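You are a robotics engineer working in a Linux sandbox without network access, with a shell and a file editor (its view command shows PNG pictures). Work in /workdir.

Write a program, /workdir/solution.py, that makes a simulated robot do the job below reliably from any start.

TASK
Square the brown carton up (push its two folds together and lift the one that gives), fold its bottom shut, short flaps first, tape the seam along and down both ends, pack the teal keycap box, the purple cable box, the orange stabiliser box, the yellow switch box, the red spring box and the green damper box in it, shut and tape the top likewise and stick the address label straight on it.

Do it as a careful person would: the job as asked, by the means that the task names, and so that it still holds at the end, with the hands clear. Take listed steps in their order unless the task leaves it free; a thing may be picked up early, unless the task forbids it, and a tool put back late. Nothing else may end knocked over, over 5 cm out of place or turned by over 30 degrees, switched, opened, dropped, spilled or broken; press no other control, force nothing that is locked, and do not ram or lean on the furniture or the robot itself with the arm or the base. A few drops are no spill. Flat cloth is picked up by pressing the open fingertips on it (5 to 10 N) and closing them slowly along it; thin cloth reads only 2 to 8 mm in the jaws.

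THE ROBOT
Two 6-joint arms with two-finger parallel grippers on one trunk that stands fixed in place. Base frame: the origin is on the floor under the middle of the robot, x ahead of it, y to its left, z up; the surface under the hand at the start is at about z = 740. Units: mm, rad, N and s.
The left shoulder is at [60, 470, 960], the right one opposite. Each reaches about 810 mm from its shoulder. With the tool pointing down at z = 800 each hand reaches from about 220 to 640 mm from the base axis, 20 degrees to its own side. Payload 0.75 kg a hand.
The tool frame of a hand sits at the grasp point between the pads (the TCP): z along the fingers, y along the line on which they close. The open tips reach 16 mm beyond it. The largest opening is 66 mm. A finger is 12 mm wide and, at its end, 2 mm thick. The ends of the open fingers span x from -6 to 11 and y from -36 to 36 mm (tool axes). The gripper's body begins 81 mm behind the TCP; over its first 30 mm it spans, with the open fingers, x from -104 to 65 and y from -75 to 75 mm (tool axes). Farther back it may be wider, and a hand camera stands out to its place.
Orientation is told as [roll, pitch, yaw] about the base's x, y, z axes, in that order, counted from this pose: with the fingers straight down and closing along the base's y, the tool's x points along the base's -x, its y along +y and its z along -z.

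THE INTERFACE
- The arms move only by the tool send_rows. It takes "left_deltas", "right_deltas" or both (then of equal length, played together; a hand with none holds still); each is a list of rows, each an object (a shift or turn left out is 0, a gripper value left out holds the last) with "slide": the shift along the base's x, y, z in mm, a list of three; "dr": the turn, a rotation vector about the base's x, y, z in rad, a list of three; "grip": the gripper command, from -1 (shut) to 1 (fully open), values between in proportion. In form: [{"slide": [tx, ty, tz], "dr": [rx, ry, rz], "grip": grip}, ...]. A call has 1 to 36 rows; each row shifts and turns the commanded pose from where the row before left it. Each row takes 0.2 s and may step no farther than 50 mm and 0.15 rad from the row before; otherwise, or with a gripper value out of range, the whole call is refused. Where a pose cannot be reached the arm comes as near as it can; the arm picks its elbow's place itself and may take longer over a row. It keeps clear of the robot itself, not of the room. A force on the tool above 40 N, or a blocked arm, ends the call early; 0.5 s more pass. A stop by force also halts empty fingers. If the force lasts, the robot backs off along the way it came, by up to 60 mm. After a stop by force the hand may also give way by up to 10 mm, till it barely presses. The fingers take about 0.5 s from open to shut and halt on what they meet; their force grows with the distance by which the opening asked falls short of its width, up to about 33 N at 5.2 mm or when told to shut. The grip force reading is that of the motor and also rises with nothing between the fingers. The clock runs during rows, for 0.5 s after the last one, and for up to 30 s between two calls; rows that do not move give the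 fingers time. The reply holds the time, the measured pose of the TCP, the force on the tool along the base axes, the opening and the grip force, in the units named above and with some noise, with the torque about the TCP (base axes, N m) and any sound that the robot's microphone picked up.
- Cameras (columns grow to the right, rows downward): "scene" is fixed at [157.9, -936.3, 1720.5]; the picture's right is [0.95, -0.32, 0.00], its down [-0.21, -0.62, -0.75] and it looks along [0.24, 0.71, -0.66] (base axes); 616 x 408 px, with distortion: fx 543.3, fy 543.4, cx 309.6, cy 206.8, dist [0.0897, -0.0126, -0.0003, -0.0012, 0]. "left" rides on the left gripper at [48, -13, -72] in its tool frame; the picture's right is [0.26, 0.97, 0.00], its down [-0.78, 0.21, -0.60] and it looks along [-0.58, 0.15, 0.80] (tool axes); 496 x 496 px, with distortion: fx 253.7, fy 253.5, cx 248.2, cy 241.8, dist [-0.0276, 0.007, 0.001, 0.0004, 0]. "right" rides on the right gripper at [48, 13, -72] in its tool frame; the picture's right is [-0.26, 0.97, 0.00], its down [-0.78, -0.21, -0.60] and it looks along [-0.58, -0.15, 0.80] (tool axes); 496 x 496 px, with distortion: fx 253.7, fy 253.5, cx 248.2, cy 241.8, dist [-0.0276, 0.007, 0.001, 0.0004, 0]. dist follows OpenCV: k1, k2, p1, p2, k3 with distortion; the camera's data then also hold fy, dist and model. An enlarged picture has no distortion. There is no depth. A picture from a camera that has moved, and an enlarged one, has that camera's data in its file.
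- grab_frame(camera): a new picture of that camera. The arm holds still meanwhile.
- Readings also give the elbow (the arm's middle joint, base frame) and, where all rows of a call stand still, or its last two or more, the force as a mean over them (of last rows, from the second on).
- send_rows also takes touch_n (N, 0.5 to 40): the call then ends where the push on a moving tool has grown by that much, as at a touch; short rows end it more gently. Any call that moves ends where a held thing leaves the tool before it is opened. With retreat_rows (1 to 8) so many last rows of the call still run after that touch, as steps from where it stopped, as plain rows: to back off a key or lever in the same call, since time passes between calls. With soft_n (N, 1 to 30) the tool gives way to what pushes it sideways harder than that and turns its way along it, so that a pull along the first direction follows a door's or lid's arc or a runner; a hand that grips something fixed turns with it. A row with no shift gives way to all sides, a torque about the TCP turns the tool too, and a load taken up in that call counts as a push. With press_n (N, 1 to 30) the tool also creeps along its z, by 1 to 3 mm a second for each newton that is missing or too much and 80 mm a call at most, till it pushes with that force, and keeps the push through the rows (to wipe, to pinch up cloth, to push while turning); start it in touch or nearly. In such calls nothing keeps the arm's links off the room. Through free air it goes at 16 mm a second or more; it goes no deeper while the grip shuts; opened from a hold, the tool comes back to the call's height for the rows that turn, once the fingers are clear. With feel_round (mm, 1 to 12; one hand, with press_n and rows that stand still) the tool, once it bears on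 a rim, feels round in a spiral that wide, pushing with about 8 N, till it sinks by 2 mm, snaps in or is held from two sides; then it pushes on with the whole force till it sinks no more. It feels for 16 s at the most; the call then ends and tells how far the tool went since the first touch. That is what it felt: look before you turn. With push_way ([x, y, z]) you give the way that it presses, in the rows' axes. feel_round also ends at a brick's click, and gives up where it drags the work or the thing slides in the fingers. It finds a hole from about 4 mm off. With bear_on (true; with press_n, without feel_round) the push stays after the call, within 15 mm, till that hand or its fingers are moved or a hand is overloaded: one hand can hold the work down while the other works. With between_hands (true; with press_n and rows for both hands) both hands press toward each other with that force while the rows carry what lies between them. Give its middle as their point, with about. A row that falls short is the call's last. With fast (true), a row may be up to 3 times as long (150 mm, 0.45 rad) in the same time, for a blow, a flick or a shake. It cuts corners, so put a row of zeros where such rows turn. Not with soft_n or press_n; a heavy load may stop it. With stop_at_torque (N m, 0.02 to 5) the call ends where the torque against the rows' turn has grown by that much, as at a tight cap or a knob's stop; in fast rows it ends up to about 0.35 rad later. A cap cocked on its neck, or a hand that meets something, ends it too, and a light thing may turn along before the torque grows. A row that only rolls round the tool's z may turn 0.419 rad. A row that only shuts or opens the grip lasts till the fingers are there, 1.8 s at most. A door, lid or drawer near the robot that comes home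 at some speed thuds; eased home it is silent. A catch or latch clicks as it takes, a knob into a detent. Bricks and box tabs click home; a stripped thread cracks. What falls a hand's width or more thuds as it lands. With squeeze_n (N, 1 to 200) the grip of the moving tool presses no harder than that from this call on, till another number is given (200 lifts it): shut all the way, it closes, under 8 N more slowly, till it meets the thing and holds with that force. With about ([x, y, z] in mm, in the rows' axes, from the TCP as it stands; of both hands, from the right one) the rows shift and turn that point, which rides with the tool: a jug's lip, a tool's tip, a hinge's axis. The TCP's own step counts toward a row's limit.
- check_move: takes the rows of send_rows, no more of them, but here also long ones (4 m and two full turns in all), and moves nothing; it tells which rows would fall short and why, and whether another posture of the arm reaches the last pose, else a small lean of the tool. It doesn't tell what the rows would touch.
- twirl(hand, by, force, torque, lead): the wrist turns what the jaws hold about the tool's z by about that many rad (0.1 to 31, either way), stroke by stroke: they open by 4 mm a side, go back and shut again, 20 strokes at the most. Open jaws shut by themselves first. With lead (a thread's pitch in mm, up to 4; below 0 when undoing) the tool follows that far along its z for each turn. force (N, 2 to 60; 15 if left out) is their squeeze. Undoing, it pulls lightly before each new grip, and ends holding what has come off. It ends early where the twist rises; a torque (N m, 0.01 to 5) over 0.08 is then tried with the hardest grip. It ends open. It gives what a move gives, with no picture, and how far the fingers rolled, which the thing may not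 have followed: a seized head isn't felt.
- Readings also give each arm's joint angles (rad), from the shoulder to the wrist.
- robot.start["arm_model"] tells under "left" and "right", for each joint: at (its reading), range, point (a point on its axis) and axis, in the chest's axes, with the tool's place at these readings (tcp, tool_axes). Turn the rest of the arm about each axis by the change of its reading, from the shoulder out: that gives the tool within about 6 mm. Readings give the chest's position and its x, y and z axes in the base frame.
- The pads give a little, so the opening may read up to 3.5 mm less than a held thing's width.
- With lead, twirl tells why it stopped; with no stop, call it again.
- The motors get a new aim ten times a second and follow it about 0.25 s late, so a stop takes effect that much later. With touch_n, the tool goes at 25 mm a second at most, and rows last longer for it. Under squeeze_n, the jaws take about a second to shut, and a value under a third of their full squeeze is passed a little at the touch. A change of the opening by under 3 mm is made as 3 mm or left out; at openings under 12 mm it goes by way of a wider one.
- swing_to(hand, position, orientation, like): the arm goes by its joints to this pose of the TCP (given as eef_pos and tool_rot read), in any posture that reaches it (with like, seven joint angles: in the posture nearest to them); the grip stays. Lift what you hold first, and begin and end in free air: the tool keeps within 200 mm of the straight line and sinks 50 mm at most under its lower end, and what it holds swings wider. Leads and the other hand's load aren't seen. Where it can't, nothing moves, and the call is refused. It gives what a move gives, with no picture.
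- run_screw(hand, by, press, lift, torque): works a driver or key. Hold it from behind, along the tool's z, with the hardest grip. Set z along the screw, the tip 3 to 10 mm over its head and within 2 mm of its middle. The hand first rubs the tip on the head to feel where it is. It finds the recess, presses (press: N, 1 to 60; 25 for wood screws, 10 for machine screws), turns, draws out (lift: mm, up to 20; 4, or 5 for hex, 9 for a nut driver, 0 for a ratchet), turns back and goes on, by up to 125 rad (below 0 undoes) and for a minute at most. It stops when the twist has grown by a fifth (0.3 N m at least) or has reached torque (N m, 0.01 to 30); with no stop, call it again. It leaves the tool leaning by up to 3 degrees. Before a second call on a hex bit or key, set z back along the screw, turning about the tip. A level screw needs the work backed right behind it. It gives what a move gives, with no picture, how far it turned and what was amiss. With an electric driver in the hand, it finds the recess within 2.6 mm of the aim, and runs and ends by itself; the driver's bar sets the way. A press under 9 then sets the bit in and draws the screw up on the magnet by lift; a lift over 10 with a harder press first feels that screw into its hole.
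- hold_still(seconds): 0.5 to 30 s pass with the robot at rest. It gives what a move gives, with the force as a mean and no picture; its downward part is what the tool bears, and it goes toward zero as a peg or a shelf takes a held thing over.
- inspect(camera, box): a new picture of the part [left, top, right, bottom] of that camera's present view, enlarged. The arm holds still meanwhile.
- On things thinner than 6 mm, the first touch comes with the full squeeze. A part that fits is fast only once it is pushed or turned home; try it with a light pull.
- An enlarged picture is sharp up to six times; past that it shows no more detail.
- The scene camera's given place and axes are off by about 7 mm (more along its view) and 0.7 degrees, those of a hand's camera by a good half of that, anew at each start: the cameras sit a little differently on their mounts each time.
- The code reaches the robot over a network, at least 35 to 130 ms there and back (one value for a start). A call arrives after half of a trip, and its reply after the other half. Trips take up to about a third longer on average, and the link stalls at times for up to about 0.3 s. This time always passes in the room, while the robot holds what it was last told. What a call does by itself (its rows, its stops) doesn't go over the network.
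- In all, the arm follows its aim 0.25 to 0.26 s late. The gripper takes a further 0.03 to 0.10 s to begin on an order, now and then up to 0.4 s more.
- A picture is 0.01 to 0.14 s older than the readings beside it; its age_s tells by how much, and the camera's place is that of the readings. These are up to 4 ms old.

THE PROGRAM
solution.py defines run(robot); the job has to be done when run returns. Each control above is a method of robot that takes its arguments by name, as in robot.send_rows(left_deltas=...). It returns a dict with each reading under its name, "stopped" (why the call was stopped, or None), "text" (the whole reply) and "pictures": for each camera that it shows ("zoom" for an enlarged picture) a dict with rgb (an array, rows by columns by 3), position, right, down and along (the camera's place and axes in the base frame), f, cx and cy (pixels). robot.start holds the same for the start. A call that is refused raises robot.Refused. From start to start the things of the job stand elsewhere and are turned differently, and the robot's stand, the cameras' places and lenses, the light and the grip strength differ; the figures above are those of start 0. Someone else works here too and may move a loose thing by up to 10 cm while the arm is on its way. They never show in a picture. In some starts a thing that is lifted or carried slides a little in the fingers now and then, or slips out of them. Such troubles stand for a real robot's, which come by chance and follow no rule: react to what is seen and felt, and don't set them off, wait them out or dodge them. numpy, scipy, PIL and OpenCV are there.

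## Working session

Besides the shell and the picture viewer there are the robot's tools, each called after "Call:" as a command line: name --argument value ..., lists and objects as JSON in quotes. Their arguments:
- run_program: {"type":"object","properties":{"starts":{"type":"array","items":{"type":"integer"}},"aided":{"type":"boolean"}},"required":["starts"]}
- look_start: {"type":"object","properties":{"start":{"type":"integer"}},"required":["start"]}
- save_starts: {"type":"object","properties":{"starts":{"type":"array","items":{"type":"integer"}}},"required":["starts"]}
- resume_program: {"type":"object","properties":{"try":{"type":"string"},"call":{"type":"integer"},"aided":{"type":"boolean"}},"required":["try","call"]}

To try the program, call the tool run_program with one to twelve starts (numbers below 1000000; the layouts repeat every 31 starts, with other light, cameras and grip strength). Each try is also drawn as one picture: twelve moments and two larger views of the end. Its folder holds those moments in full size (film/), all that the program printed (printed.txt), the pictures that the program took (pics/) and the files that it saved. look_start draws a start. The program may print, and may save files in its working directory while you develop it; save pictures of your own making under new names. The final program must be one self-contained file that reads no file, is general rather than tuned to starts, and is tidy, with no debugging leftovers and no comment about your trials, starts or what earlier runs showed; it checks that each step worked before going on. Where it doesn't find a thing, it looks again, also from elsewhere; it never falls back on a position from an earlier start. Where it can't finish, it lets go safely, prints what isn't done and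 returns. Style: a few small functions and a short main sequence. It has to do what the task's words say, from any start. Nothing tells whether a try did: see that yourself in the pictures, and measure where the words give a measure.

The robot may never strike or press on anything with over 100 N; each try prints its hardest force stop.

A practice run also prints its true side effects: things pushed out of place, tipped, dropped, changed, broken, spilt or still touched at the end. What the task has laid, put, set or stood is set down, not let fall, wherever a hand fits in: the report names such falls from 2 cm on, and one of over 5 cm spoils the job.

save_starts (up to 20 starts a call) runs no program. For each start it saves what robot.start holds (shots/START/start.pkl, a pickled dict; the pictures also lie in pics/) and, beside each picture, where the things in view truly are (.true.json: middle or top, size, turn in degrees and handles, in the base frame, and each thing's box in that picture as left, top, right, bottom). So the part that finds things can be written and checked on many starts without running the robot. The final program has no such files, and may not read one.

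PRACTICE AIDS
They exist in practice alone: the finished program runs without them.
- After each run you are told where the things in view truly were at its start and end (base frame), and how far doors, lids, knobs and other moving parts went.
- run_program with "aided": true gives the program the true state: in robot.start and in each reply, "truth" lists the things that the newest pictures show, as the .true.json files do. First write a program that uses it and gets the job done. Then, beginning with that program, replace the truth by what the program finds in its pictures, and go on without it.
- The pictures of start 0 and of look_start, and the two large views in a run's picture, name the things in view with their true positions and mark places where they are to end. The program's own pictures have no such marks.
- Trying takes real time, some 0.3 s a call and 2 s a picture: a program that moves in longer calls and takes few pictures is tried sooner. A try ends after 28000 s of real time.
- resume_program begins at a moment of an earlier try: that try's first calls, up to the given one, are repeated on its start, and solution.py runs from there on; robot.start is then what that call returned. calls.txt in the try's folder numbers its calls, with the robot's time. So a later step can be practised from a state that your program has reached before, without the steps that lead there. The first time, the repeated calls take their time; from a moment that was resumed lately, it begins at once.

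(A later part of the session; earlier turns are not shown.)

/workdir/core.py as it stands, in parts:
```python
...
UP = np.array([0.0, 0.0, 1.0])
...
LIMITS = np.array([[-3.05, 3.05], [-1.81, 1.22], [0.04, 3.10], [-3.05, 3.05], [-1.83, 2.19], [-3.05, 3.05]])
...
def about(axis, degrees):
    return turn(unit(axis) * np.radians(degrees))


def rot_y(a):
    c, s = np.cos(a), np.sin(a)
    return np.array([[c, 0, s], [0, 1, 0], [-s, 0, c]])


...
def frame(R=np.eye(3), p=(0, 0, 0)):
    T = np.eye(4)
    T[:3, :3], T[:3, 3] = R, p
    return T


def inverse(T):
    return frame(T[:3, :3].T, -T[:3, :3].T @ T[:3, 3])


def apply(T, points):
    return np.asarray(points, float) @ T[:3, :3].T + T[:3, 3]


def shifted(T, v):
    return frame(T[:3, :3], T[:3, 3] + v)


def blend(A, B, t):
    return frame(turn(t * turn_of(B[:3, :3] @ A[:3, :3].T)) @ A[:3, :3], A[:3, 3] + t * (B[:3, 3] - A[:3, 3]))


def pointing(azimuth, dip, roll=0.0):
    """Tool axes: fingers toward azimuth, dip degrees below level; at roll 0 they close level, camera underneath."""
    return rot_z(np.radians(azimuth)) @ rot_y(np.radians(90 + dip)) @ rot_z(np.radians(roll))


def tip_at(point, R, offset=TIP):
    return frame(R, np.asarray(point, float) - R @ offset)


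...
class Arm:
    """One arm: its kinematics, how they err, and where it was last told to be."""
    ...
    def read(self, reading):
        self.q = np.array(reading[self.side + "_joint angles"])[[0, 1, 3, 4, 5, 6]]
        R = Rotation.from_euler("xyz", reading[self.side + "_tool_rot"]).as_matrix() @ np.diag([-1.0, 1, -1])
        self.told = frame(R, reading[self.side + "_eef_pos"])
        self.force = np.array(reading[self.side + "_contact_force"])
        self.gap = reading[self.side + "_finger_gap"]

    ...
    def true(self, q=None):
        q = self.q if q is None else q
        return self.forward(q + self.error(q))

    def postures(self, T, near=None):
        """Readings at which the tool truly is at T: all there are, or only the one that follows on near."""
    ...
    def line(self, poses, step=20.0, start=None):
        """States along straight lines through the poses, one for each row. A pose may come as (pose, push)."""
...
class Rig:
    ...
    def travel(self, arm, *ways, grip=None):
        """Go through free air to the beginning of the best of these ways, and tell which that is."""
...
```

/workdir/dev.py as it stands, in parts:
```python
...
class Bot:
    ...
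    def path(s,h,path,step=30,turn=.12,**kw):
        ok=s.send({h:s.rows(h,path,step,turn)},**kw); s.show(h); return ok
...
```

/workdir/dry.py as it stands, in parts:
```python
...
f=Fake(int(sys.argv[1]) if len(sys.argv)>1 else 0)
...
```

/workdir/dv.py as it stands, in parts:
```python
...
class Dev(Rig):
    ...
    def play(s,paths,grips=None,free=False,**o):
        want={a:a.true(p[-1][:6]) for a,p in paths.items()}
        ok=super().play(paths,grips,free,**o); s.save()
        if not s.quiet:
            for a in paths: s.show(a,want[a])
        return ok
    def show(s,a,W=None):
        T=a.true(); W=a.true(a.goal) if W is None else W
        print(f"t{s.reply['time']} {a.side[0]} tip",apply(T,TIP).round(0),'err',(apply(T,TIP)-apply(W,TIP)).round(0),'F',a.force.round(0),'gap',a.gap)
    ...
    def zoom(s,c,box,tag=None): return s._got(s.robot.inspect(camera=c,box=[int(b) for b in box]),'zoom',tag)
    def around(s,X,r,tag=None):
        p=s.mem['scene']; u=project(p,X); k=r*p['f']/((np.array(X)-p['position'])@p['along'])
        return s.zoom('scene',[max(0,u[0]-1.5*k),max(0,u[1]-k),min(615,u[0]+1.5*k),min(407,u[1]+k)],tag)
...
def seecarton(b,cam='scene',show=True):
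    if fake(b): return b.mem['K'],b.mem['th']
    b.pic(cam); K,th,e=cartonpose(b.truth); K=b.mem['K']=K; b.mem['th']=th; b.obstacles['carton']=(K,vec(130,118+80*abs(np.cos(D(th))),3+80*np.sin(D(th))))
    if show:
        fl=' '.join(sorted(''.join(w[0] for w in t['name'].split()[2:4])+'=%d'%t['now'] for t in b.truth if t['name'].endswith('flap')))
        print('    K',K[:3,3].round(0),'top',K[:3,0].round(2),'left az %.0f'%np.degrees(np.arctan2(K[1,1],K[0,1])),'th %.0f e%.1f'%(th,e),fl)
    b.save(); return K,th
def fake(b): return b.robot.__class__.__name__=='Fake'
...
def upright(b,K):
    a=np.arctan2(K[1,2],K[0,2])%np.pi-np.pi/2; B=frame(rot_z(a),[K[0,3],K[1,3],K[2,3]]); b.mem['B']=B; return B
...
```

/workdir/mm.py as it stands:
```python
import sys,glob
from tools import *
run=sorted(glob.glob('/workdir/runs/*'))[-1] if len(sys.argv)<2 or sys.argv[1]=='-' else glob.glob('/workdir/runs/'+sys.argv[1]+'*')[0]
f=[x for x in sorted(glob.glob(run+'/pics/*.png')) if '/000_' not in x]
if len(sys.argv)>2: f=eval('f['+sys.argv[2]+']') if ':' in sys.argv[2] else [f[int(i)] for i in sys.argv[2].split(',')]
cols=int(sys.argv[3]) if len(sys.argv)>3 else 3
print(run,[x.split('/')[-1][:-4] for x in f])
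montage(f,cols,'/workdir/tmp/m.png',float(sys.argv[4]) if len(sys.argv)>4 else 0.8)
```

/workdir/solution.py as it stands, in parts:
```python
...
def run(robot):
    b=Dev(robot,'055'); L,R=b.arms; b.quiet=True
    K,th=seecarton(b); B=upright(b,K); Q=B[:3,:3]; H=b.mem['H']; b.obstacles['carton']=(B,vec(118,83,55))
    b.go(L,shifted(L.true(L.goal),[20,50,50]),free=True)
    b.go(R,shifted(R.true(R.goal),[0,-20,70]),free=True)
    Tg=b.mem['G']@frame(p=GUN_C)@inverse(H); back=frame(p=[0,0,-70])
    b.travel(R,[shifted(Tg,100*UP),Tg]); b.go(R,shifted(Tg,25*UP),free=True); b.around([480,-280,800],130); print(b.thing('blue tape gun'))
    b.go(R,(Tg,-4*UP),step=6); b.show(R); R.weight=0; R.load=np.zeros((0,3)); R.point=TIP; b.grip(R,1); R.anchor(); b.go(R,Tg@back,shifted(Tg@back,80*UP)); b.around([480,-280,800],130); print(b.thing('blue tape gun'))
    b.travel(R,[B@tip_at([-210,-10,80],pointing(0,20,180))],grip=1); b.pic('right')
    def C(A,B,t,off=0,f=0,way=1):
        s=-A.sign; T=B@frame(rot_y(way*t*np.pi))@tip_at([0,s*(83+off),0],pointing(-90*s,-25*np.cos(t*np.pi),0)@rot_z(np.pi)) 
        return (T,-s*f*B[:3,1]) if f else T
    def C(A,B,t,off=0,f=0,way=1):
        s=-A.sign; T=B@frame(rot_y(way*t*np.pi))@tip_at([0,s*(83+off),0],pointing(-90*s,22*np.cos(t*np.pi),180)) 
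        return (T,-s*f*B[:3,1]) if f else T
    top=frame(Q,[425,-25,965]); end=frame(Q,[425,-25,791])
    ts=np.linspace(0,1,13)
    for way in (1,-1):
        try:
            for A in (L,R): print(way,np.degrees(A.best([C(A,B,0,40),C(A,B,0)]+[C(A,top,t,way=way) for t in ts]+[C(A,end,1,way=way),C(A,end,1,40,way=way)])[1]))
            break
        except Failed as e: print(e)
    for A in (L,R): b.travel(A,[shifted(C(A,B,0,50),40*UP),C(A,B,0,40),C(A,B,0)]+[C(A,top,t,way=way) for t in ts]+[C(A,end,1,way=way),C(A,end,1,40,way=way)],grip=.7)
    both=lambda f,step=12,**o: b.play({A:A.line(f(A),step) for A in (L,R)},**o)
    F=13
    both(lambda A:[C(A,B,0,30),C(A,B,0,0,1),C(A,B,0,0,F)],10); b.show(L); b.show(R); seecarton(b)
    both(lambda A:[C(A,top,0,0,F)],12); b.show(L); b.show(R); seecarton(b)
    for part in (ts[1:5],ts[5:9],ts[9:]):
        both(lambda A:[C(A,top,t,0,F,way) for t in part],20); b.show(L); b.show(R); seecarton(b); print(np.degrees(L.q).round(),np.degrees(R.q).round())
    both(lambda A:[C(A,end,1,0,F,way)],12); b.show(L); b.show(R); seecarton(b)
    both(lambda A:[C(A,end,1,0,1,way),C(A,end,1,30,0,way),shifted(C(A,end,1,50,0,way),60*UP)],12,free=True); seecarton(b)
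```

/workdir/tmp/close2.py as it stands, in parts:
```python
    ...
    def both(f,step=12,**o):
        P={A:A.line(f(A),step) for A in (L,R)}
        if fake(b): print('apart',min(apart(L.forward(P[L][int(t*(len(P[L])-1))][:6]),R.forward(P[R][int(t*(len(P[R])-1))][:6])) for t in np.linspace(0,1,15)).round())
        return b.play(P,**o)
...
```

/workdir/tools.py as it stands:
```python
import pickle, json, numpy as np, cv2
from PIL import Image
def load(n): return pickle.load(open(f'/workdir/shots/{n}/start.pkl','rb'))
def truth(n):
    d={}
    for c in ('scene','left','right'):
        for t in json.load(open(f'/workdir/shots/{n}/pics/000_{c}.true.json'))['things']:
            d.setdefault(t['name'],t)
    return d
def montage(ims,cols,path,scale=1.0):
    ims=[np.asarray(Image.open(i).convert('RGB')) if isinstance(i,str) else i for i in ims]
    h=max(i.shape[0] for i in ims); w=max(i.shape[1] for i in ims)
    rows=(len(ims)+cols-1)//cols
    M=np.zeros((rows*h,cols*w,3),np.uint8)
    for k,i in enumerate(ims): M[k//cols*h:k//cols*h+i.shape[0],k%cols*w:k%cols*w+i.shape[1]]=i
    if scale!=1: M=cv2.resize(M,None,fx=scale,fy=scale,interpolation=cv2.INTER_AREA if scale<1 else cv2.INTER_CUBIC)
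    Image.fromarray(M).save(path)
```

```bash
cd /workdir; sed -i 's/B@tip_at(\[-210,-10,80\],pointing(0,20,180))/B@tip_at([-190,-70,70],pointing(50,15,180))/' solution.py; python3 dry.py 2>&1 | tail -30
```

```text
resumed at 369.4 1000000000.0
None
t382.1 r tip [ 462. -292.  757.] err [0. 0. 0.] F [-1.  1. -0.] gap 66
None
the left arm cannot reach [491.  95. 799.]
the left arm cannot reach [491.  95. 799.]
Traceback (most recent call last):
  File "/workdir/dry.py", line 38, in <module>
    os.chdir('/workdir/tmp'); runpy.run_path('/workdir/solution.py')['run'](f); print('dry ok',f.t)
                              ~~~~~~~~~~~~~~~~~~~~~~~~~~~~~~~~~~~~~~~~~~~~~^^^
  File "/workdir/solution.py", line 25, in run
    for A in (L,R): b.travel(A,[shifted(C(A,B,0,50),40*UP),C(A,B,0,40),C(A,B,0)]+[C(A,top,t,way=way) for t in ts]+[C(A,end,1,way=way),C(A,end,1,40,way=way)],grip=.7)
                    ~~~~~~~~^^^^^^^^^^^^^^^^^^^^^^^^^^^^^^^^^^^^^^^^^^^^^^^^^^^^^^^^^^^^^^^^^^^^^^^^^^^^^^^^^^^^^^^^^^^^^^^^^^^^^^^^^^^^^^^^^^^^^^^^^^^^^^^^^^^^^^^^^
  File "/workdir/core.py", line 308, in travel
    number, q = arm.best(*ways)
                ~~~~~~~~^^^^^^^
  File "/workdir/core.py", line 219, in best
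    raise Failed(f"the {self.side} arm cannot reach {np.round(ways[0][-1][:3, 3])}")
core.Failed: the left arm cannot reach [491.  95. 799.]
last unreachable [530.  84. 913.] [array([22., 71., 22., 68., 95., 85.]), array([  22.,   71.,   22., -112.,  -95.,  -95.])] None
```

```bash
cd /workdir; sed -i 's/22\*np.cos(t\*np.pi)/(30 if t<.5 else 22)*np.cos(t*np.pi)/; s/shifted(C(A,B,0,50),40\*UP),C(A,B,0,40)/shifted(C(A,B,0,20),30*UP),C(A,B,0,20)/; s/C(A,B,0,40),C(A,B,0)\]/C(A,B,0,20),C(A,B,0)]/; s/C(A,B,0,30),C(A,B,0,0,1)/C(A,B,0,20),C(A,B,0,0,1)/; s/425,-25,965/405,-10,955/; s/425,-25,791/420,-15,791/; s/C(A,end,1,40,way=way)/C(A,end,1,20,way=way)/g; s/C(A,end,1,30,0,way),shifted(C(A,end,1,50,0,way)/C(A,end,1,20,0,way),shifted(C(A,end,1,25,0,way)/' solution.py; python3 dry.py 2>&1 | tail -30
```

```text
resumed at 369.4 1000000000.0
None
t382.1 r tip [ 462. -292.  757.] err [0. 0. 0.] F [-1.  1. -0.] gap 66
None
the left arm cannot reach [476.  88. 799.]
-1 [25.87 68.74 28.65 59.9  88.77 82.18]
the right arm cannot reach [ 364. -118.  799.]
Traceback (most recent call last):
  File "/workdir/dry.py", line 38, in <module>
    os.chdir('/workdir/tmp'); runpy.run_path('/workdir/solution.py')['run'](f); print('dry ok',f.t)
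                              ~~~~~~~~~~~~~~~~~~~~~~~~~~~~~~~~~~~~~~~~~~~~~^^^
  File "/workdir/solution.py", line 25, in run
    for A in (L,R): b.travel(A,[shifted(C(A,B,0,20),30*UP),C(A,B,0,20),C(A,B,0)]+[C(A,top,t,way=way) for t in ts]+[C(A,end,1,way=way),C(A,end,1,20,way=way)],grip=.7)
                    ~~~~~~~~^^^^^^^^^^^^^^^^^^^^^^^^^^^^^^^^^^^^^^^^^^^^^^^^^^^^^^^^^^^^^^^^^^^^^^^^^^^^^^^^^^^^^^^^^^^^^^^^^^^^^^^^^^^^^^^^^^^^^^^^^^^^^^^^^^^^^^^^^
  File "/workdir/core.py", line 308, in travel
    number, q = arm.best(*ways)
                ~~~~~~~~^^^^^^^
  File "/workdir/core.py", line 219, in best
    raise Failed(f"the {self.side} arm cannot reach {np.round(ways[0][-1][:3, 3])}")
core.Failed: the right arm cannot reach [ 364. -118.  799.]
last unreachable [357. -95. 960.] [array([ 51.,   4., 128., 172.,  14., -10.]), array([ 51.,   4., 128.,  -8., -14., 170.])] [  49.    4.  128.  -25.  -14. -170.]
```

```bash
cd /workdir; cat > tmp/flipdes.py <<'E'
import sys; sys.path.insert(0,'/workdir')
from dv import *
import tools
st=tools.load(0); L,R=Arm('left',st),Arm('right',st)
def C(A,B,t,off,way,roll,d0,d1):
    s=-A.sign; return B@frame(rot_y(way*t*np.pi))@tip_at([0,s*(83+off),0],pointing(-90*s,(d0 if t<.5 else d1)*np.cos(t*np.pi),roll))
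ts=np.linspace(0,1,13)
for az in (-30,-20,-10,0):
  for c in ((420,-15),):
    B=frame(about(UP,az),[*c,869]); top=frame(about(UP,az),[*c,955]); end=frame(about(UP,az),[*c,791])
    for way in (1,-1):
      for A in (L,R):
        for roll,d0,d1 in ((180,15,22),(0,15,35)):
            P=[C(A,B,0,25,way,roll,d0,d1)]+[C(A,top,t,0,way,roll,d0,d1) for t in ts]+[C(A,end,1,0,way,roll,d0,d1),C(A,end,1,25,way,roll,d0,d1)]
            for q in A.postures(P[0]):
                try: p=np.array([s[:6] for s in A.line(P,15,np.r_[q,0,0,0])])
                except Failed: continue
                print(az,way,A.side,roll,'step',np.degrees(np.abs(np.diff(p,axis=0)).max()).round(),'slack',np.degrees(np.minimum(p-LIMITS[:,0],LIMITS[:,1]-p).min()).round(),'q5min',np.degrees(abs(p[:,4]).min()).round(),np.degrees(q[3:]).round(),np.degrees(p[-1,3:]).round())
E
python3 tmp/flipdes.py
```

```text
-30 1 left 180 step 7.0 slack 3.0 q5min 79.0 [-107.  -90. -117.] [-112.  -85.   60.]
-30 1 left 0 step 8.0 slack 7.0 q5min 69.0 [  73.   90. -117.] [57. 78. 64.]
-30 1 right 180 step 11.0 slack 1.0 q5min 26.0 [ -21.  -58. -174.] [-19. -58.   4.]
-30 -1 left 180 step 6.0 slack 2.0 q5min 82.0 [73. 90. 63.] [  68.   85. -120.]
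-30 -1 right 0 step 13.0 slack 4.0 q5min 12.0 [-21. -57.   7.] [ -23.  -36. -171.]
-20 1 left 180 step 7.0 slack 13.0 q5min 68.0 [-101.  -79. -127.] [-105.  -73.   50.]
-20 1 left 0 step 9.0 slack 18.0 q5min 58.0 [  79.   79. -126.] [64. 65. 59.]
-20 1 right 180 step 10.0 slack 10.0 q5min 33.0 [ -44.  -59. -165.] [-42. -57.  11.]
-20 1 right 0 step 22.0 slack 5.0 q5min 15.0 [ 136.   58. -164.] [130.  38.  22.]
-20 -1 left 180 step 6.0 slack 13.0 q5min 71.0 [79. 79. 53.] [  75.   73. -130.]
-20 -1 left 0 step 6.0 slack 7.0 q5min 64.0 [-101.  -79.   54.] [-116.  -65. -121.]
-20 -1 right 180 step 7.0 slack 5.0 q5min 36.0 [136.  59.  15.] [ 138.   57. -169.]
-20 -1 right 0 step 7.0 slack 16.0 q5min 26.0 [-44. -58.  16.] [ -50.  -38. -158.]
-10 1 left 180 step 7.0 slack 20.0 q5min 58.0 [ -91.  -71. -135.] [-94. -64.  42.]
-10 1 left 0 step 10.0 slack 24.0 q5min 46.0 [  89.   70. -135.] [74. 55. 53.]
-10 1 right 180 step 9.0 slack 20.0 q5min 42.0 [ -64.  -61. -155.] [-63. -57.  20.]
-10 1 right 0 step 14.0 slack 20.0 q5min 27.0 [ 115.   61. -154.] [107.  41.  33.]
-10 -1 left 180 step 6.0 slack 20.0 q5min 63.0 [89. 71. 45.] [  86.   64. -138.]
-10 -1 left 0 step 7.0 slack 18.0 q5min 53.0 [-91. -70.  45.] [-106.  -55. -127.]
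-10 -1 right 180 step 7.0 slack 15.0 q5min 46.0 [116.  61.  25.] [ 117.   57. -160.]
-10 -1 right 0 step 7.0 slack 28.0 q5min 37.0 [-65. -61.  26.] [ -73.  -41. -147.]
0 1 left 180 step 8.0 slack 25.0 q5min 49.0 [ -78.  -63. -144.] [-79. -58.  32.]
0 1 left 0 step 12.0 slack 29.0 q5min 35.0 [ 102.   63. -144.] [89. 46. 46.]
0 1 right 180 step 8.0 slack 26.0 q5min 52.0 [ -81.  -66. -146.] [-81. -60.  30.]
0 1 right 0 step 11.0 slack 30.0 q5min 38.0 [  99.   66. -145.] [88. 48. 43.]
0 -1 left 180 step 7.0 slack 25.0 q5min 54.0 [102.  63.  36.] [ 101.   58. -148.]
0 -1 left 0 step 7.0 slack 28.0 q5min 44.0 [-78. -63.  36.] [ -91.  -46. -134.]
0 -1 right 180 step 7.0 slack 25.0 q5min 57.0 [99. 66. 34.] [  99.   60. -150.]
0 -1 right 0 step 7.0 slack 25.0 q5min 46.0 [-81. -66.  35.] [ -92.  -48. -137.]
```

```bash
cd /workdir; python3 - <<'E'
s=open('solution.py').read()
i=s.index('    def C(A,B,t,off=0')
s=s[:i]+'''    both=lambda f,step=12,**o: b.play({A:A.line(f(A),step) for A in (L,R)},**o)
    def C(A,B,t,off=0,f=0,d=15,roll=180):
        s=-A.sign; T=B@frame(rot_y(t*np.pi))@tip_at([0,s*(83+off),0],pointing(-90*s,(d if t<.5 else 22)*np.cos(t*np.pi),roll)) 
        return (T,-s*f*B[:3,1]) if f else T
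    F=13; B2=frame(about(UP,-10),[420,-15,869]); M=lambda A,B,off=0,f=0: C(A,B,0,off,f,30 if A is L else 10,0)
    for A in (L,R): b.travel(A,[shifted(M(A,B,20),30*UP),M(A,B,20),M(A,B),M(A,B2),M(A,B2,30)],grip=.7)
    both(lambda A:[M(A,B,20),M(A,B,0,1),M(A,B,0,F)],10); b.show(L); b.show(R); seecarton(b)
    both(lambda A:[M(A,shifted(B,15*UP),0,F)]); seecarton(b)
    both(lambda A:[M(A,shifted(blend(B,B2,t),15*UP),0,F) for t in (.25,.5,.75,1)]); seecarton(b)
    both(lambda A:[M(A,B2,0,F)]); both(lambda A:[M(A,B2,0,1),M(A,B2,30)],free=True); b.mem['K']=B2@inverse(B)@K
    K,th=seecarton(b); B=upright(b,K); Q=B[:3,:3]; b.obstacles['carton']=(B,vec(118,83,55))
    top=frame(Q,[420,-15,955]); end=frame(Q,[420,-15,791])
    ts=np.linspace(0,1,13)
    for A in (L,R): b.travel(A,[C(A,B,0,45),C(A,B,0)]+[C(A,top,t) for t in ts]+[C(A,end,1),C(A,end,1,20)],grip=.7)
    both(lambda A:[C(A,B,0,20),C(A,B,0,0,1),C(A,B,0,0,F)],10); b.show(L); b.show(R); seecarton(b)
    both(lambda A:[C(A,top,0,0,F)],12); b.show(L); b.show(R); seecarton(b)
    for part in (ts[1:5],ts[5:9],ts[9:]):
        both(lambda A:[C(A,top,t,0,F) for t in part],20); b.show(L); b.show(R); seecarton(b)
    both(lambda A:[C(A,end,1,0,F)],12); b.show(L); b.show(R); seecarton(b)
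    both(lambda A:[C(A,end,1,0,1),C(A,end,1,20),shifted(C(A,end,1,45),60*UP)],12,free=True); seecarton(b)
'''
open('solution.py','w').write(s)
E
python3 dry.py 2>&1 | tail -4
```

```text
t445.4 l tip [434.  67. 791.] err [0. 0. 0.] F [ 0. -0.  0.] gap 56.1
t445.4 r tip [406. -97. 791.] err [0. 0. 0.] F [-1.  1. -0.] gap 56.1
dry ok 448.3
last unreachable [ 399. -110.  961.] [array([ 33.,  14., 125., 126.,  45., 177.]), array([ 33.,  14., 125., -54., -45.,  -3.])] [ 33.  14. 126. 129.  48. 169.]
```

Call:
resume_program --try "055_start0" --call 212 --aided true

```text
start 0: the program ran to its end; ended at 452 s after 40 calls; force stops 2, the hardest at 40 N; side effects: post carton back top is still touched; picture: runs/056_start0/film.png
truly, at the start (base frame, mm): brown carton middle [476.0, 90.0, 742.0], turned -90.0 degrees; teal keycap box middle [350.0, 297.0, 758.0], turned -171.0 degrees; brown carton inside top [434.0, 90.0, 823.0], turned -90.0 degrees; purple cable box middle [675.0, 276.0, 758.0], turned -111.0 degrees; orange stabiliser box middle [565.0, 276.0, 758.0], turned -35.0 degrees; yellow switch box middle [327.0, 436.0, 758.0], turned 48.0 degrees; red spring box middle [566.0, 486.0, 758.0], turned 163.0 degrees; green damper box middle [657.0, 169.0, 758.0], turned -115.0 degrees; address label middle [561.0, -400.0, 815.0], turned -90.0 degrees; brown carton back bottom flap middle [387.0, -70.0, 751.0], turned to 0.0 degrees (shut 90.0, open 0.0); brown carton front bottom flap middle [387.0, 90.0, 742.0], turned to 0.0 degrees (shut 90.0, open 0.0); brown carton left bottom flap middle [391.0, 125.0, 748.0], turned to 0.0 degrees (shut 90.0, open 0.0); brown carton right bottom flap middle [391.0, -105.0, 745.0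], turned to -0.0 degrees (shut 90.0, open 0.0); brown carton back wall middle [476.0, -70.0, 751.0], turned to 178.0 degrees (shut 90.0, open 0.0); brown carton left wall middle [476.0, 125.0, 748.0], turned to 2.0 degrees (shut 90.0, open 0.0); brown carton right wall middle [476.0, -105.0, 745.0], turned to 2.0 degrees (shut 90.0, open 0.0)
truly, at the end (base frame, mm): brown carton middle [389.0, -70.0, 790.0], turned -179.0 degrees; teal keycap box middle [350.0, 297.0, 758.0], turned -171.0 degrees; purple cable box middle [675.0, 276.0, 758.0], turned -111.0 degrees; orange stabiliser box middle [565.0, 276.0, 758.0], turned -35.0 degrees; yellow switch box middle [327.0, 436.0, 758.0], turned 48.0 degrees; red spring box middle [566.0, 486.0, 758.0], turned 163.0 degrees; green damper box middle [657.0, 169.0, 758.0], turned -115.0 degrees; address label middle [561.0, -400.0, 815.0], turned -90.0 degrees; brown carton front top flap middle [389.0, -70.0, 879.0], turned to -0.1 degrees (shut 90.0, open 0.0); brown carton back top flap middle [390.0, 85.0, 878.0], turned to 13.1 degrees (shut 90.0, open 0.0); brown carton left top flap middle [506.0, 14.0, 875.0], turned to 0.1 degrees (shut 90.0, open 0.0); brown carton front bottom flap middle [388.0, -29.0, 742.0], turned to 89.9 degrees (shut 90.0, open 0.0); brown carton back wall middle [390.0, 94.0, 790.0], turned to 88.8 degrees (shut 90.0, open 0.0); brown carton left wall middle [506.0, 14.0, 790.0], turned to 91.2 degrees (shut 90.0, open 0.0); brown carton left bottom flap middle [466.0, 14.0, 746.0], turned to 89.7 degrees (shut 90.0, open 0.0); brown carton right wall middle [273.0, 11.0, 790.0], turned to 91.2 degrees (shut 90.0, open 0.0)
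truly, parts that move: brown carton back bottom flap turns from 90 (shut) to 0 (open) degrees: 0 at the start, 0 to 90.1 on the way, 89.8 at the end; brown carton front bottom flap turns from 90 (shut) to 0 (open) degrees: 0 at the start, 0 to 90.3 on the way, 89.9 at the end; brown carton left bottom flap turns from 90 (shut) to 0 (open) degrees: 0 at the start, 0 to 90 on the way, 89.7 at the end; brown carton right bottom flap turns from 90 (shut) to 0 (open) degrees: -0 at the start, -0 to 100.7 on the way, 100.5 at the end; brown carton back wall turns from 90 (shut) to 0 (open) degrees: 178 at the start, 88.8 to 178 on the way, 88.8 at the end; brown carton left wall turns from 90 (shut) to 0 (open) degrees: 2 at the start, 2 to 91.2 on the way, 91.2 at the end; brown carton right wall turns from 90 (shut) to 0 (open) degrees: 2 at the start, 2 to 91.2 on the way, 91.2 at the end; brown carton front top flap turns from 90 (shut) to 0 (open) degrees: 0.4 at the start, -0.1 to 0.4 on the way, -0.1 at the end
'size': [307.0, 125.0, 58.0], 'yaw': 10.0, 'tilt': 0, 'foot_top_z': [740.0, 798.0], 'handles': [[402.0, -295.0, 769.0]]}
t408.2 l tip [498.  25. 871.] err [-1. -1.  2.] F [15.  8. -3.] gap 56.4
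t408.2 r tip [ 418. -120.  871.] err [-0. -0.  2.] F [ -8. -14.  -2.] gap 55.9
    K [459. -47. 870.] top [-0.01  0.   -1.  ] left az 152 th 88 e0.7 bb=90 bt=0 fb=90 ft=0 lb=89 rb=100
    K [458. -46. 883.] top [ 0.    0.01 -1.  ] left az 152 th 88 e0.6 bb=90 bt=0 fb=90 ft=0 lb=89 rb=100
    K [416. -12. 878.] top [-0.01 -0.02 -1.  ] left az 171 th 88 e0.7 bb=90 bt=0 fb=90 ft=0 lb=89 rb=100
    K [418. -13. 869.] top [-0. -0. -1.] left az 171 th 88 e0.7 bb=89 bt=0 fb=90 ft=0 lb=89 rb=100
t433.1 l tip [430.  70. 872.] err [-1.  0.  3.] F [ 1. 18.  1.] gap 56.4
t433.1 r tip [407. -95. 871.] err [ 1. -1.  2.] F [ -4. -18.  -1.] gap 56.2
    K [420.  -9. 870.] top [ 0. -0. -1.] left az 172 th 89 e0.6 bb=89 bt=0 fb=90 ft=0 lb=89 rb=100
t435.9 l tip [431.  66. 959.] err [-1. -1.  4.] F [ 1. 14. -4.] gap 56.4
t435.9 r tip [408. -97. 951.] err [ 0. -0. -4.] F [ -2. -15.  -8.] gap 56.2
    K [420. -11. 953.] top [ 0.01  0.06 -1.  ] left az 172 th 88 e0.7 bb=89 bt=0 fb=90 ft=0 lb=89 rb=100
t439.5 l tip [434.  68. 951.] err [ 1.  1. -4.] F [ 5.  9. -1.] gap 57.1
t439.5 r tip [402. -92. 957.] err [-5.  5.  2.] F [-2. -9.  5.] gap 56.6
    K [411.  -6. 954.] top [-0.83  0.24 -0.51] left az 174 th 88 e0.6 bb=89 bt=0 fb=90 ft=0 lb=89
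t443.1 l tip [431.  68. 944.] err [ -2.   1. -11.] F [ 10.   9. -13.] gap 57.1
t443.1 r tip [413. -97. 969.] err [ 5. -0. 14.] F [  4. -11.   0.] gap 56.9
    K [413.  -9. 963.] top [-0.85  0.24  0.47] left az -15 th 89 e0.6 bb=89 bt=0 fb=90 ft=0 lb=89
   >> heard: thud
t446.6 l tip [420.  53. 959.] err [-13. -14.   4.] F [-8.  3.  0.] gap 56.4
t446.6 r tip [400. -87. 955.] err [-7. 10.  0.] F [-6. -3.  1.] gap 55.9
    K [386.  15. 790.] top [-0. -0.  1.] left az 1 th 91 e0.6 bb=89 bt=1 fb=89 ft=0 lt=0 rt=0
   >> stopped in row 11 (left hand): the force on the tool passed its limit at 40 N (the readings are from after the
t449.5 l tip [423.  37. 913.] err [0. 0. 0.] F [ 1. -0.  3.] gap 56.4
t449.5 r tip [400. -88. 845.] err [0. 0. 0.] F [ 4.  2. -6.] gap 55.9
    K [387.  15. 790.] top [-0.  0.  1.] left az 1 th 91 e0.5 bt=14 fb=89 ft=0 lt=0 rt=0
   >> stopped in row 8 (left hand): the force on the tool passed its limit at 40 N (the readings are from after the 
    K [390.  12. 790.] top [-0.  0.  1.] left az 1 th 91 e0.5 bt=13 fb=89 ft=0 lb=89 lt=0
```

```bash
cd /workdir; cp solution.py tmp/flip.py; python3 mm.py - 1,2,3,5,7,10,11,13,15 3 0.8; tail -3 runs/056_start0/calls.txt | tr '\n' ';'
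```

```text
/workdir/runs/056_start0 ['267_scene', '272_zoom', '276_zoom', '284_scene', '288_scene', '297_scene', '299_scene', '303_scene', '307_scene']
250 449.6 s grab_frame;251 451.8 s send_rows;252 451.9 s grab_frame;
```

View /workdir/tmp/m.png

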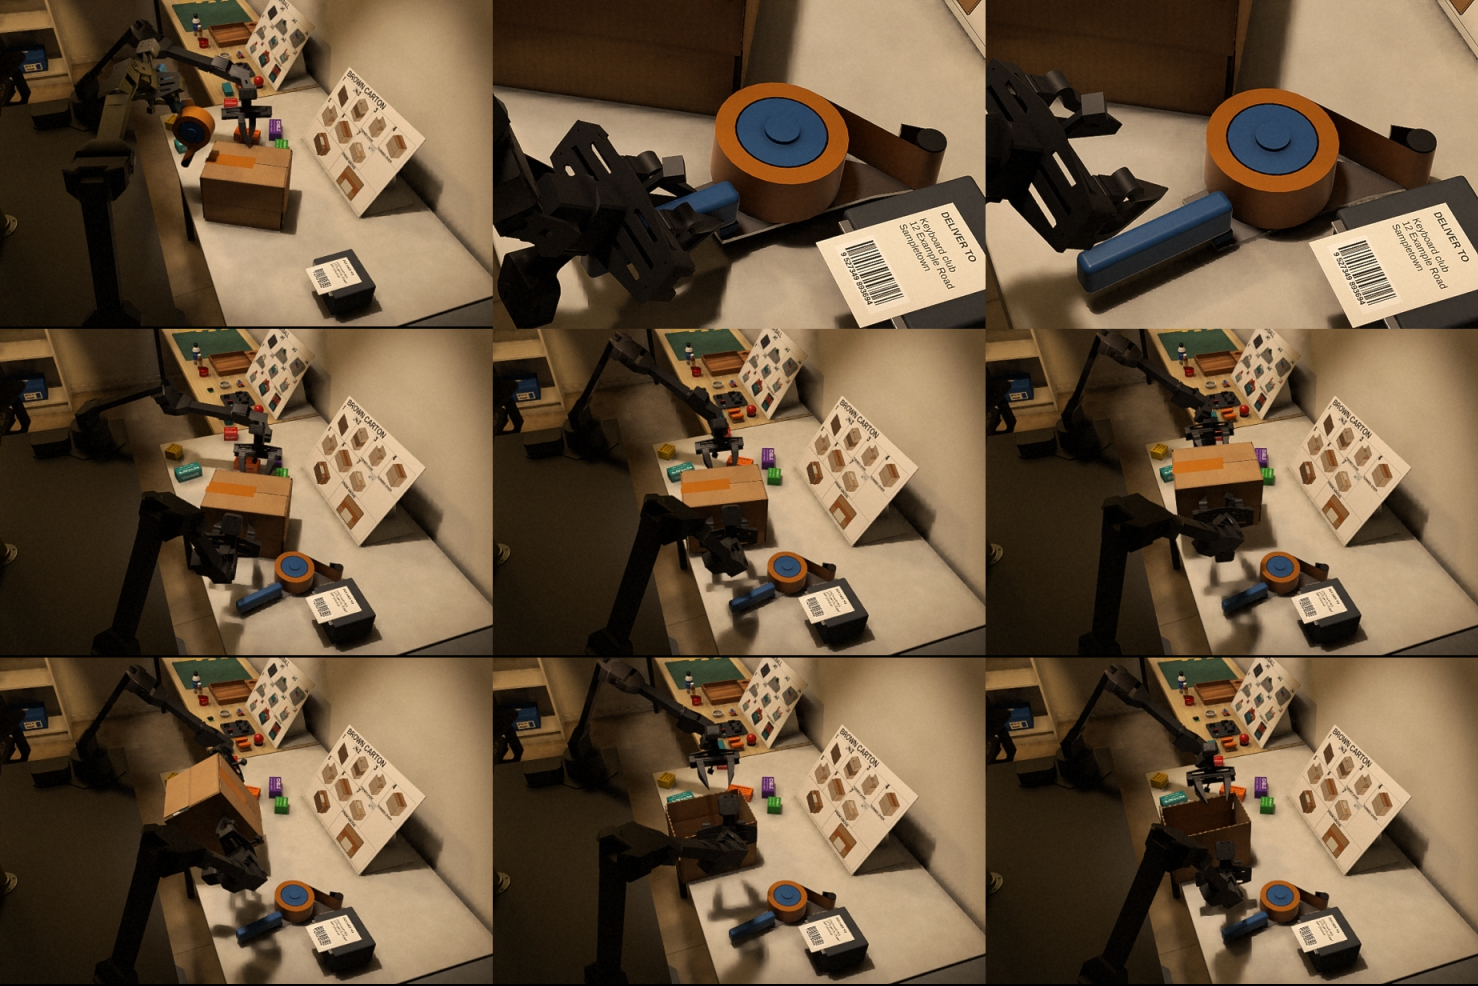

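```bash
cd /workdir; tail -14 runs/056_start0/calls.txt | tr '\n' ';'; cat > solution.py <<'E'
import sys; sys.path.insert(0,'/workdir')
from dv import *
def run(robot):
    b=Dev(robot,'056'); L,R=b.arms; b.quiet=True
    B=b.mem['B']; Q=B[:3,:3]
    both=lambda f,step=12,**o: b.play({A:A.line(f(A),step) for A in (L,R)},**o)
    def C(A,B,t,off=0,f=0,d=15,roll=180):
        s=-A.sign; T=B@frame(rot_y(t*np.pi))@tip_at([0,s*(83+off),0],pointing(-90*s,(d if t<.5 else 22)*np.cos(t*np.pi),roll)) 
        return (T,-s*f*B[:3,1]) if f else T
    F=13
    top=frame(Q,[420,-15,955]); end=frame(Q,[420,-15,791])
    ts=np.linspace(0,1,13)
    for t in ts[5:]:
        both(lambda A:[C(A,top,t,0,F)],20); K,th=seecarton(b)
        for A in (L,R): print('   ',A.side[0],apply(inverse(K),apply(A.true(),[[2.5,s*28,16] for s in (1,-1)])).round().ravel(),'F',(Q.T@A.force).round(),np.degrees(A.q-A.goal).round(1))
        if t>.6: b.around([420,-15,955],130)
E
T=439.5 python3 dry.py 2>&1 | tail -2
```

```text
239 433.1 s send_rows;240 433.2 s grab_frame;241 435.9 s send_rows;242 436.0 s grab_frame;243 439.5 s send_rows;244 439.6 s grab_frame;245 443.1 s send_rows;246 443.1 s grab_frame;247 446.6 s send_rows;248 446.7 s grab_frame;249 449.5 s send_rows;250 449.6 s grab_frame;251 451.8 s send_rows;252 451.9 s grab_frame;    r [  4.  13. -91. -43. -16. -87.] F [-1.  1. -0.] [0. 0. 0. 0. 0. 0.]
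dry ok 451.5
```

View /workdir/runs/056_start0/pics/278_right.png

```text
The path /workdir/runs/056_start0/pics/278_right.png does not exist. Please provide a valid path.
```

Call:
resume_program --try "056_start0" --call 244 --aided true

```text
start 0: the program ran to its end; ended at 454 s after 21 calls; force stops 0; side effects: none; picture: runs/057_start0/film.png
truly, at the start (base frame, mm): brown carton middle [476.0, 90.0, 742.0], turned -90.0 degrees; teal keycap box middle [350.0, 297.0, 758.0], turned -171.0 degrees; brown carton inside top [434.0, 90.0, 823.0], turned -90.0 degrees; purple cable box middle [675.0, 276.0, 758.0], turned -111.0 degrees; orange stabiliser box middle [565.0, 276.0, 758.0], turned -35.0 degrees; yellow switch box middle [327.0, 436.0, 758.0], turned 48.0 degrees; red spring box middle [566.0, 486.0, 758.0], turned 163.0 degrees; green damper box middle [657.0, 169.0, 758.0], turned -115.0 degrees; address label middle [561.0, -400.0, 815.0], turned -90.0 degrees; brown carton back bottom flap middle [387.0, -70.0, 751.0], turned to 0.0 degrees (shut 90.0, open 0.0); brown carton front bottom flap middle [387.0, 90.0, 742.0], turned to 0.0 degrees (shut 90.0, open 0.0); brown carton left bottom flap middle [391.0, 125.0, 748.0], turned to 0.0 degrees (shut 90.0, open 0.0); brown carton right bottom flap middle [391.0, -105.0, 745.0], turned to -0.0 degrees (shut 90.0, open 0.0); brown carton back wall middle [476.0, -70.0, 751.0], turned to 178.0 degrees (shut 90.0, open 0.0); brown carton left wall middle [476.0, 125.0, 748.0], turned to 2.0 degrees (shut 90.0, open 0.0); brown carton right wall middle [476.0, -105.0, 745.0], turned to 2.0 degrees (shut 90.0, open 0.0)
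truly, at the end (base frame, mm): brown carton middle [415.0, -91.0, 790.0], turned 172.0 degrees; teal keycap box middle [350.0, 297.0, 758.0], turned -171.0 degrees; purple cable box middle [675.0, 276.0, 758.0], turned -111.0 degrees; orange stabiliser box middle [565.0, 276.0, 758.0], turned -35.0 degrees; yellow switch box middle [327.0, 436.0, 758.0], turned 48.0 degrees; red spring box middle [566.0, 486.0, 758.0], turned 163.0 degrees; green damper box middle [657.0, 169.0, 758.0], turned -115.0 degrees; address label middle [561.0, -400.0, 815.0], turned -90.0 degrees; brown carton front top flap middle [415.0, -90.0, 879.0], turned to 0.7 degrees (shut 90.0, open 0.0); brown carton back top flap middle [439.0, 70.0, 879.0], turned to 0.8 degrees (shut 90.0, open 0.0); brown carton right top flap middle [312.0, 7.0, 875.0], turned to 0.1 degrees (shut 90.0, open 0.0); brown carton left top flap middle [543.0, -27.0, 875.0], turned to -0.2 degrees (shut 90.0, open 0.0); brown carton back wall middle [439.0, 71.0, 790.0], turned to 89.8 degrees (shut 90.0, open 0.0); brown carton right wall middle [311.0, 7.0, 790.0], turned to 90.2 degrees (shut 90.0, open 0.0); brown carton front bottom flap middle [421.0, -51.0, 742.0], turned to 90.2 degrees (shut 90.0, open 0.0); brown carton back bottom flap middle [433.0, 31.0, 742.0], turned to 90.1 degrees (shut 90.0, open 0.0)
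truly, parts that move: brown carton back bottom flap turns from 90 (shut) to 0 (open) degrees: 0 at the start, 0 to 90.1 on the way, 90.1 at the end; brown carton front bottom flap turns from 90 (shut) to 0 (open) degrees: 0 at the start, 0 to 90.2 on the way, 90.2 at the end; brown carton left bottom flap turns from 90 (shut) to 0 (open) degrees: 0 at the start, 0 to 89.9 on the way, 89.7 at the end; brown carton right bottom flap turns from 90 (shut) to 0 (open) degrees: -0 at the start, -0 to 100.6 on the way, 100.5 at the end; brown carton back wall turns from 90 (shut) to 0 (open) degrees: 178 at the start, 89.8 to 178 on the way, 89.8 at the end; brown carton left wall turns from 90 (shut) to 0 (open) degrees: 2 at the start, 2 to 90.2 on the way, 90.2 at the end; brown carton right wall turns from 90 (shut) to 0 (open) degrees: 2 at the start, 2 to 90.2 on the way, 90.2 at the end; brown carton front top flap turns from 90 (shut) to 0 (open) degrees: 0.4 at the start, 0.3 to 0.7 on the way, 0.7 at the end
resumed at 439.5 439.6
    K [411.  -6. 955.] top [-0.93  0.26 -0.28] left az 178 th 88 e0.7 bb=89 bt=0 fb=90 ft=0 lb=89 lt=0
    l [  0.  15.  77.   1. -41.  76.] F [ 11.  10. -12.] [-0.2  0.6  0.  -0.6  0.4 -0.8]
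    r [-17. -22. -85. -17.  34. -84.] F [ -0. -11.   6.] [ 0.7 -0.1 -0.5  0.1 -0.4 -0.9]
    K [411.  -8. 959.] top [-0.97  0.24 -0.03] left az -147 th 89 e0.7 bb=89 bt=0 fb=90 ft=0 lt=0
    l [ -2.  13.  78.  -1. -43.  77.] F [  9.  11. -11.] [-0.   0.7 -0.1 -0.8  0.3 -0.8]
    r [-18. -19. -85. -18.  37. -84.] F [  4. -10.   1.] [ 0.5 -0.8 -0.4  0.8 -0.2 -0.9]
    K [411.  -9. 960.] top [-0.95  0.22  0.22] left az -21 th 89 e0.6 bb=89 bt=0 fb=90 ft=0 lt=0 rt=0
    l [ -5.  12.  78.  -3. -43.  77.] F [  6.  11. -11.] [ 0.1  0.7  0.1 -0.8  0.1 -0.8]
    r [-17. -16. -85. -18.  40. -84.] F [ 6. -9. -0.] [-0.1 -0.5 -0.6  0.5 -0.5 -0.7]
    K [413. -10. 962.] top [-0.85  0.22  0.47] left az -15 th 89 e0.7 bb=89 bt=0 fb=89 ft=0 lt=0 rt=0
    l [ -7.  11.  79.  -5. -45.  77.] F [  8.  10. -12.] [ 0.1  0.9  0.1 -0.8  0.2 -0.9]
    r [-17. -12. -86. -18.  44. -85.] F [  7. -10.   0.] [-0.3 -0.8 -0.5  0.9 -0.4 -0.4]
    K [415. -10. 964.] top [-0.7   0.2   0.68] left az -15 th 89 e0.7 bb=89 bt=0 fb=89 ft=0 lb=89 lt=0 rt=0
    l [ -9.  11.  82.  -8. -45.  79.] F [  6.  13. -11.] [-0.1  0.7  0.2 -0.8  0.5 -1.8]
    r [-15.  -9. -87. -16.  47. -85.] F [  3. -16.   1.] [-0.6 -0.7 -0.5  1.2 -0.5 -0.4]
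    K [416. -10. 962.] top [-0.5   0.16  0.85] left az -15 th 89 e0.6 bb=89 bt=0 fb=89 ft=0 lb=89
    l [-12.  12.  83. -11. -44.  79.] F [ -3.  17. -12.] [-0.1  0.7  0.5 -1.3  0.1 -1.8]
    r [-12.  -6. -89. -14.  50. -86.] F [  3. -17.  -1.] [-0.7 -0.7 -0.3  1.5  0.1  0. ]
   >> heard: thud
    K [427. -10. 790.] top [ 0. -0.  1.] left az -8 th 90 e0.6 bb=90 bt=0 ft=0 lt=0 rt=0
    l [174.  12.  64. 159. -42.  66.] F [-8.  2.  0.] [ 1.6 -0.   0.   0.6 -0.1 -0.5]
    r [166. -40. -81. 182.  13. -81.] F [-5. -3.  0.] [ 1.2 -0.6 -0.4  0.7 -0.1 -0.7]
    K [427. -10. 790.] top [0. 0. 1.] left az -8 th 90 e0.7 bb=90 bt=0 fb=90 ft=0 lt=0 rt=0
    l [169.  11.  62. 168. -45.  63.] F [-9.  2. -0.] [ 1.9 -0.3  0.2  0.7  0.1 -0.4]
    r [166. -43. -80. 166.  13. -80.] F [-7. -4.  1.] [ 1.4  0.4 -0.5  0.5 -0.2 -0.3]
```

```bash
cd /workdir; python3 -c "
from tools import *
import glob
f=sorted(glob.glob('runs/057_start0/pics/*zoom.png'))[-5:]+glob.glob('runs/056_start0/pics/*right.png')
montage(f,3,'tmp/m.png',0.8)"
```

```text
(no output)
```

View /workdir/tmp/m.png

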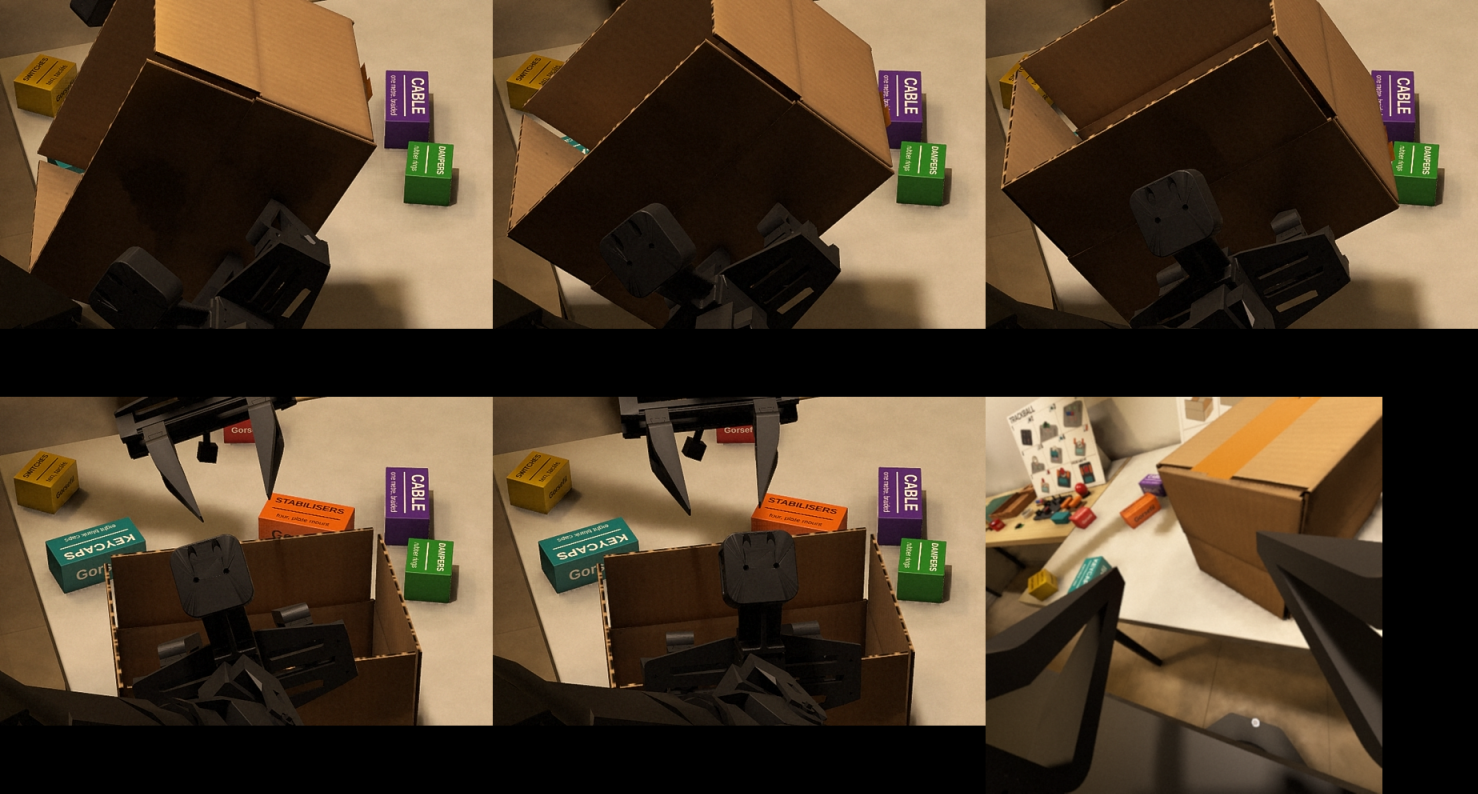

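```bash
cd /workdir; cat > solution.py <<'E'
import sys; sys.path.insert(0,'/workdir')
from dv import *
def run(robot):
    b=Dev(robot,'056'); L,R=b.arms; b.quiet=True
    B=b.mem['B']; Q=B[:3,:3]
    both=lambda f,step=12,**o: b.play({A:A.line(f(A),step) for A in (L,R)},**o)
    def C(A,B,t,off=0,f=0,d=0,roll=180):
        s=-A.sign; T=B@frame(rot_y(t*np.pi))@tip_at([0,s*(83+off),0],pointing(-90*s,d,roll)) 
        return (T,-s*f*B[:3,1]) if f else T
    F=13
    top=frame(Q,[420,-15,955]); end=frame(Q,[420,-15,791])
    def rep():
        K,th=seecarton(b)
        for A in (L,R): print('   ',A.side[0],apply(inverse(K),apply(A.true(),[[2.5,s*28,16] for s in (1,-1)])).round().ravel(),'F',(Q.T@A.force).round())
        return fake(b) or K[2,3]>800
    for ts in ((.42,.5,.58,.67,.75),(.83,),(.92,),(1,)):
        both(lambda A:[C(A,top,t,0,F) for t in ts],20)
        if not rep(): return
    for u in (.33,.67,1):
        both(lambda A:[C(A,blend(top,end,u),1,0,F,-22*u)],20)
        if not rep(): return
E
T=439.5 python3 dry.py 2>&1 | tail -2
```

```text
    r [  88. -128. -105.   40. -157. -100.] F [-1.  1. -0.]
dry ok 452.4
```

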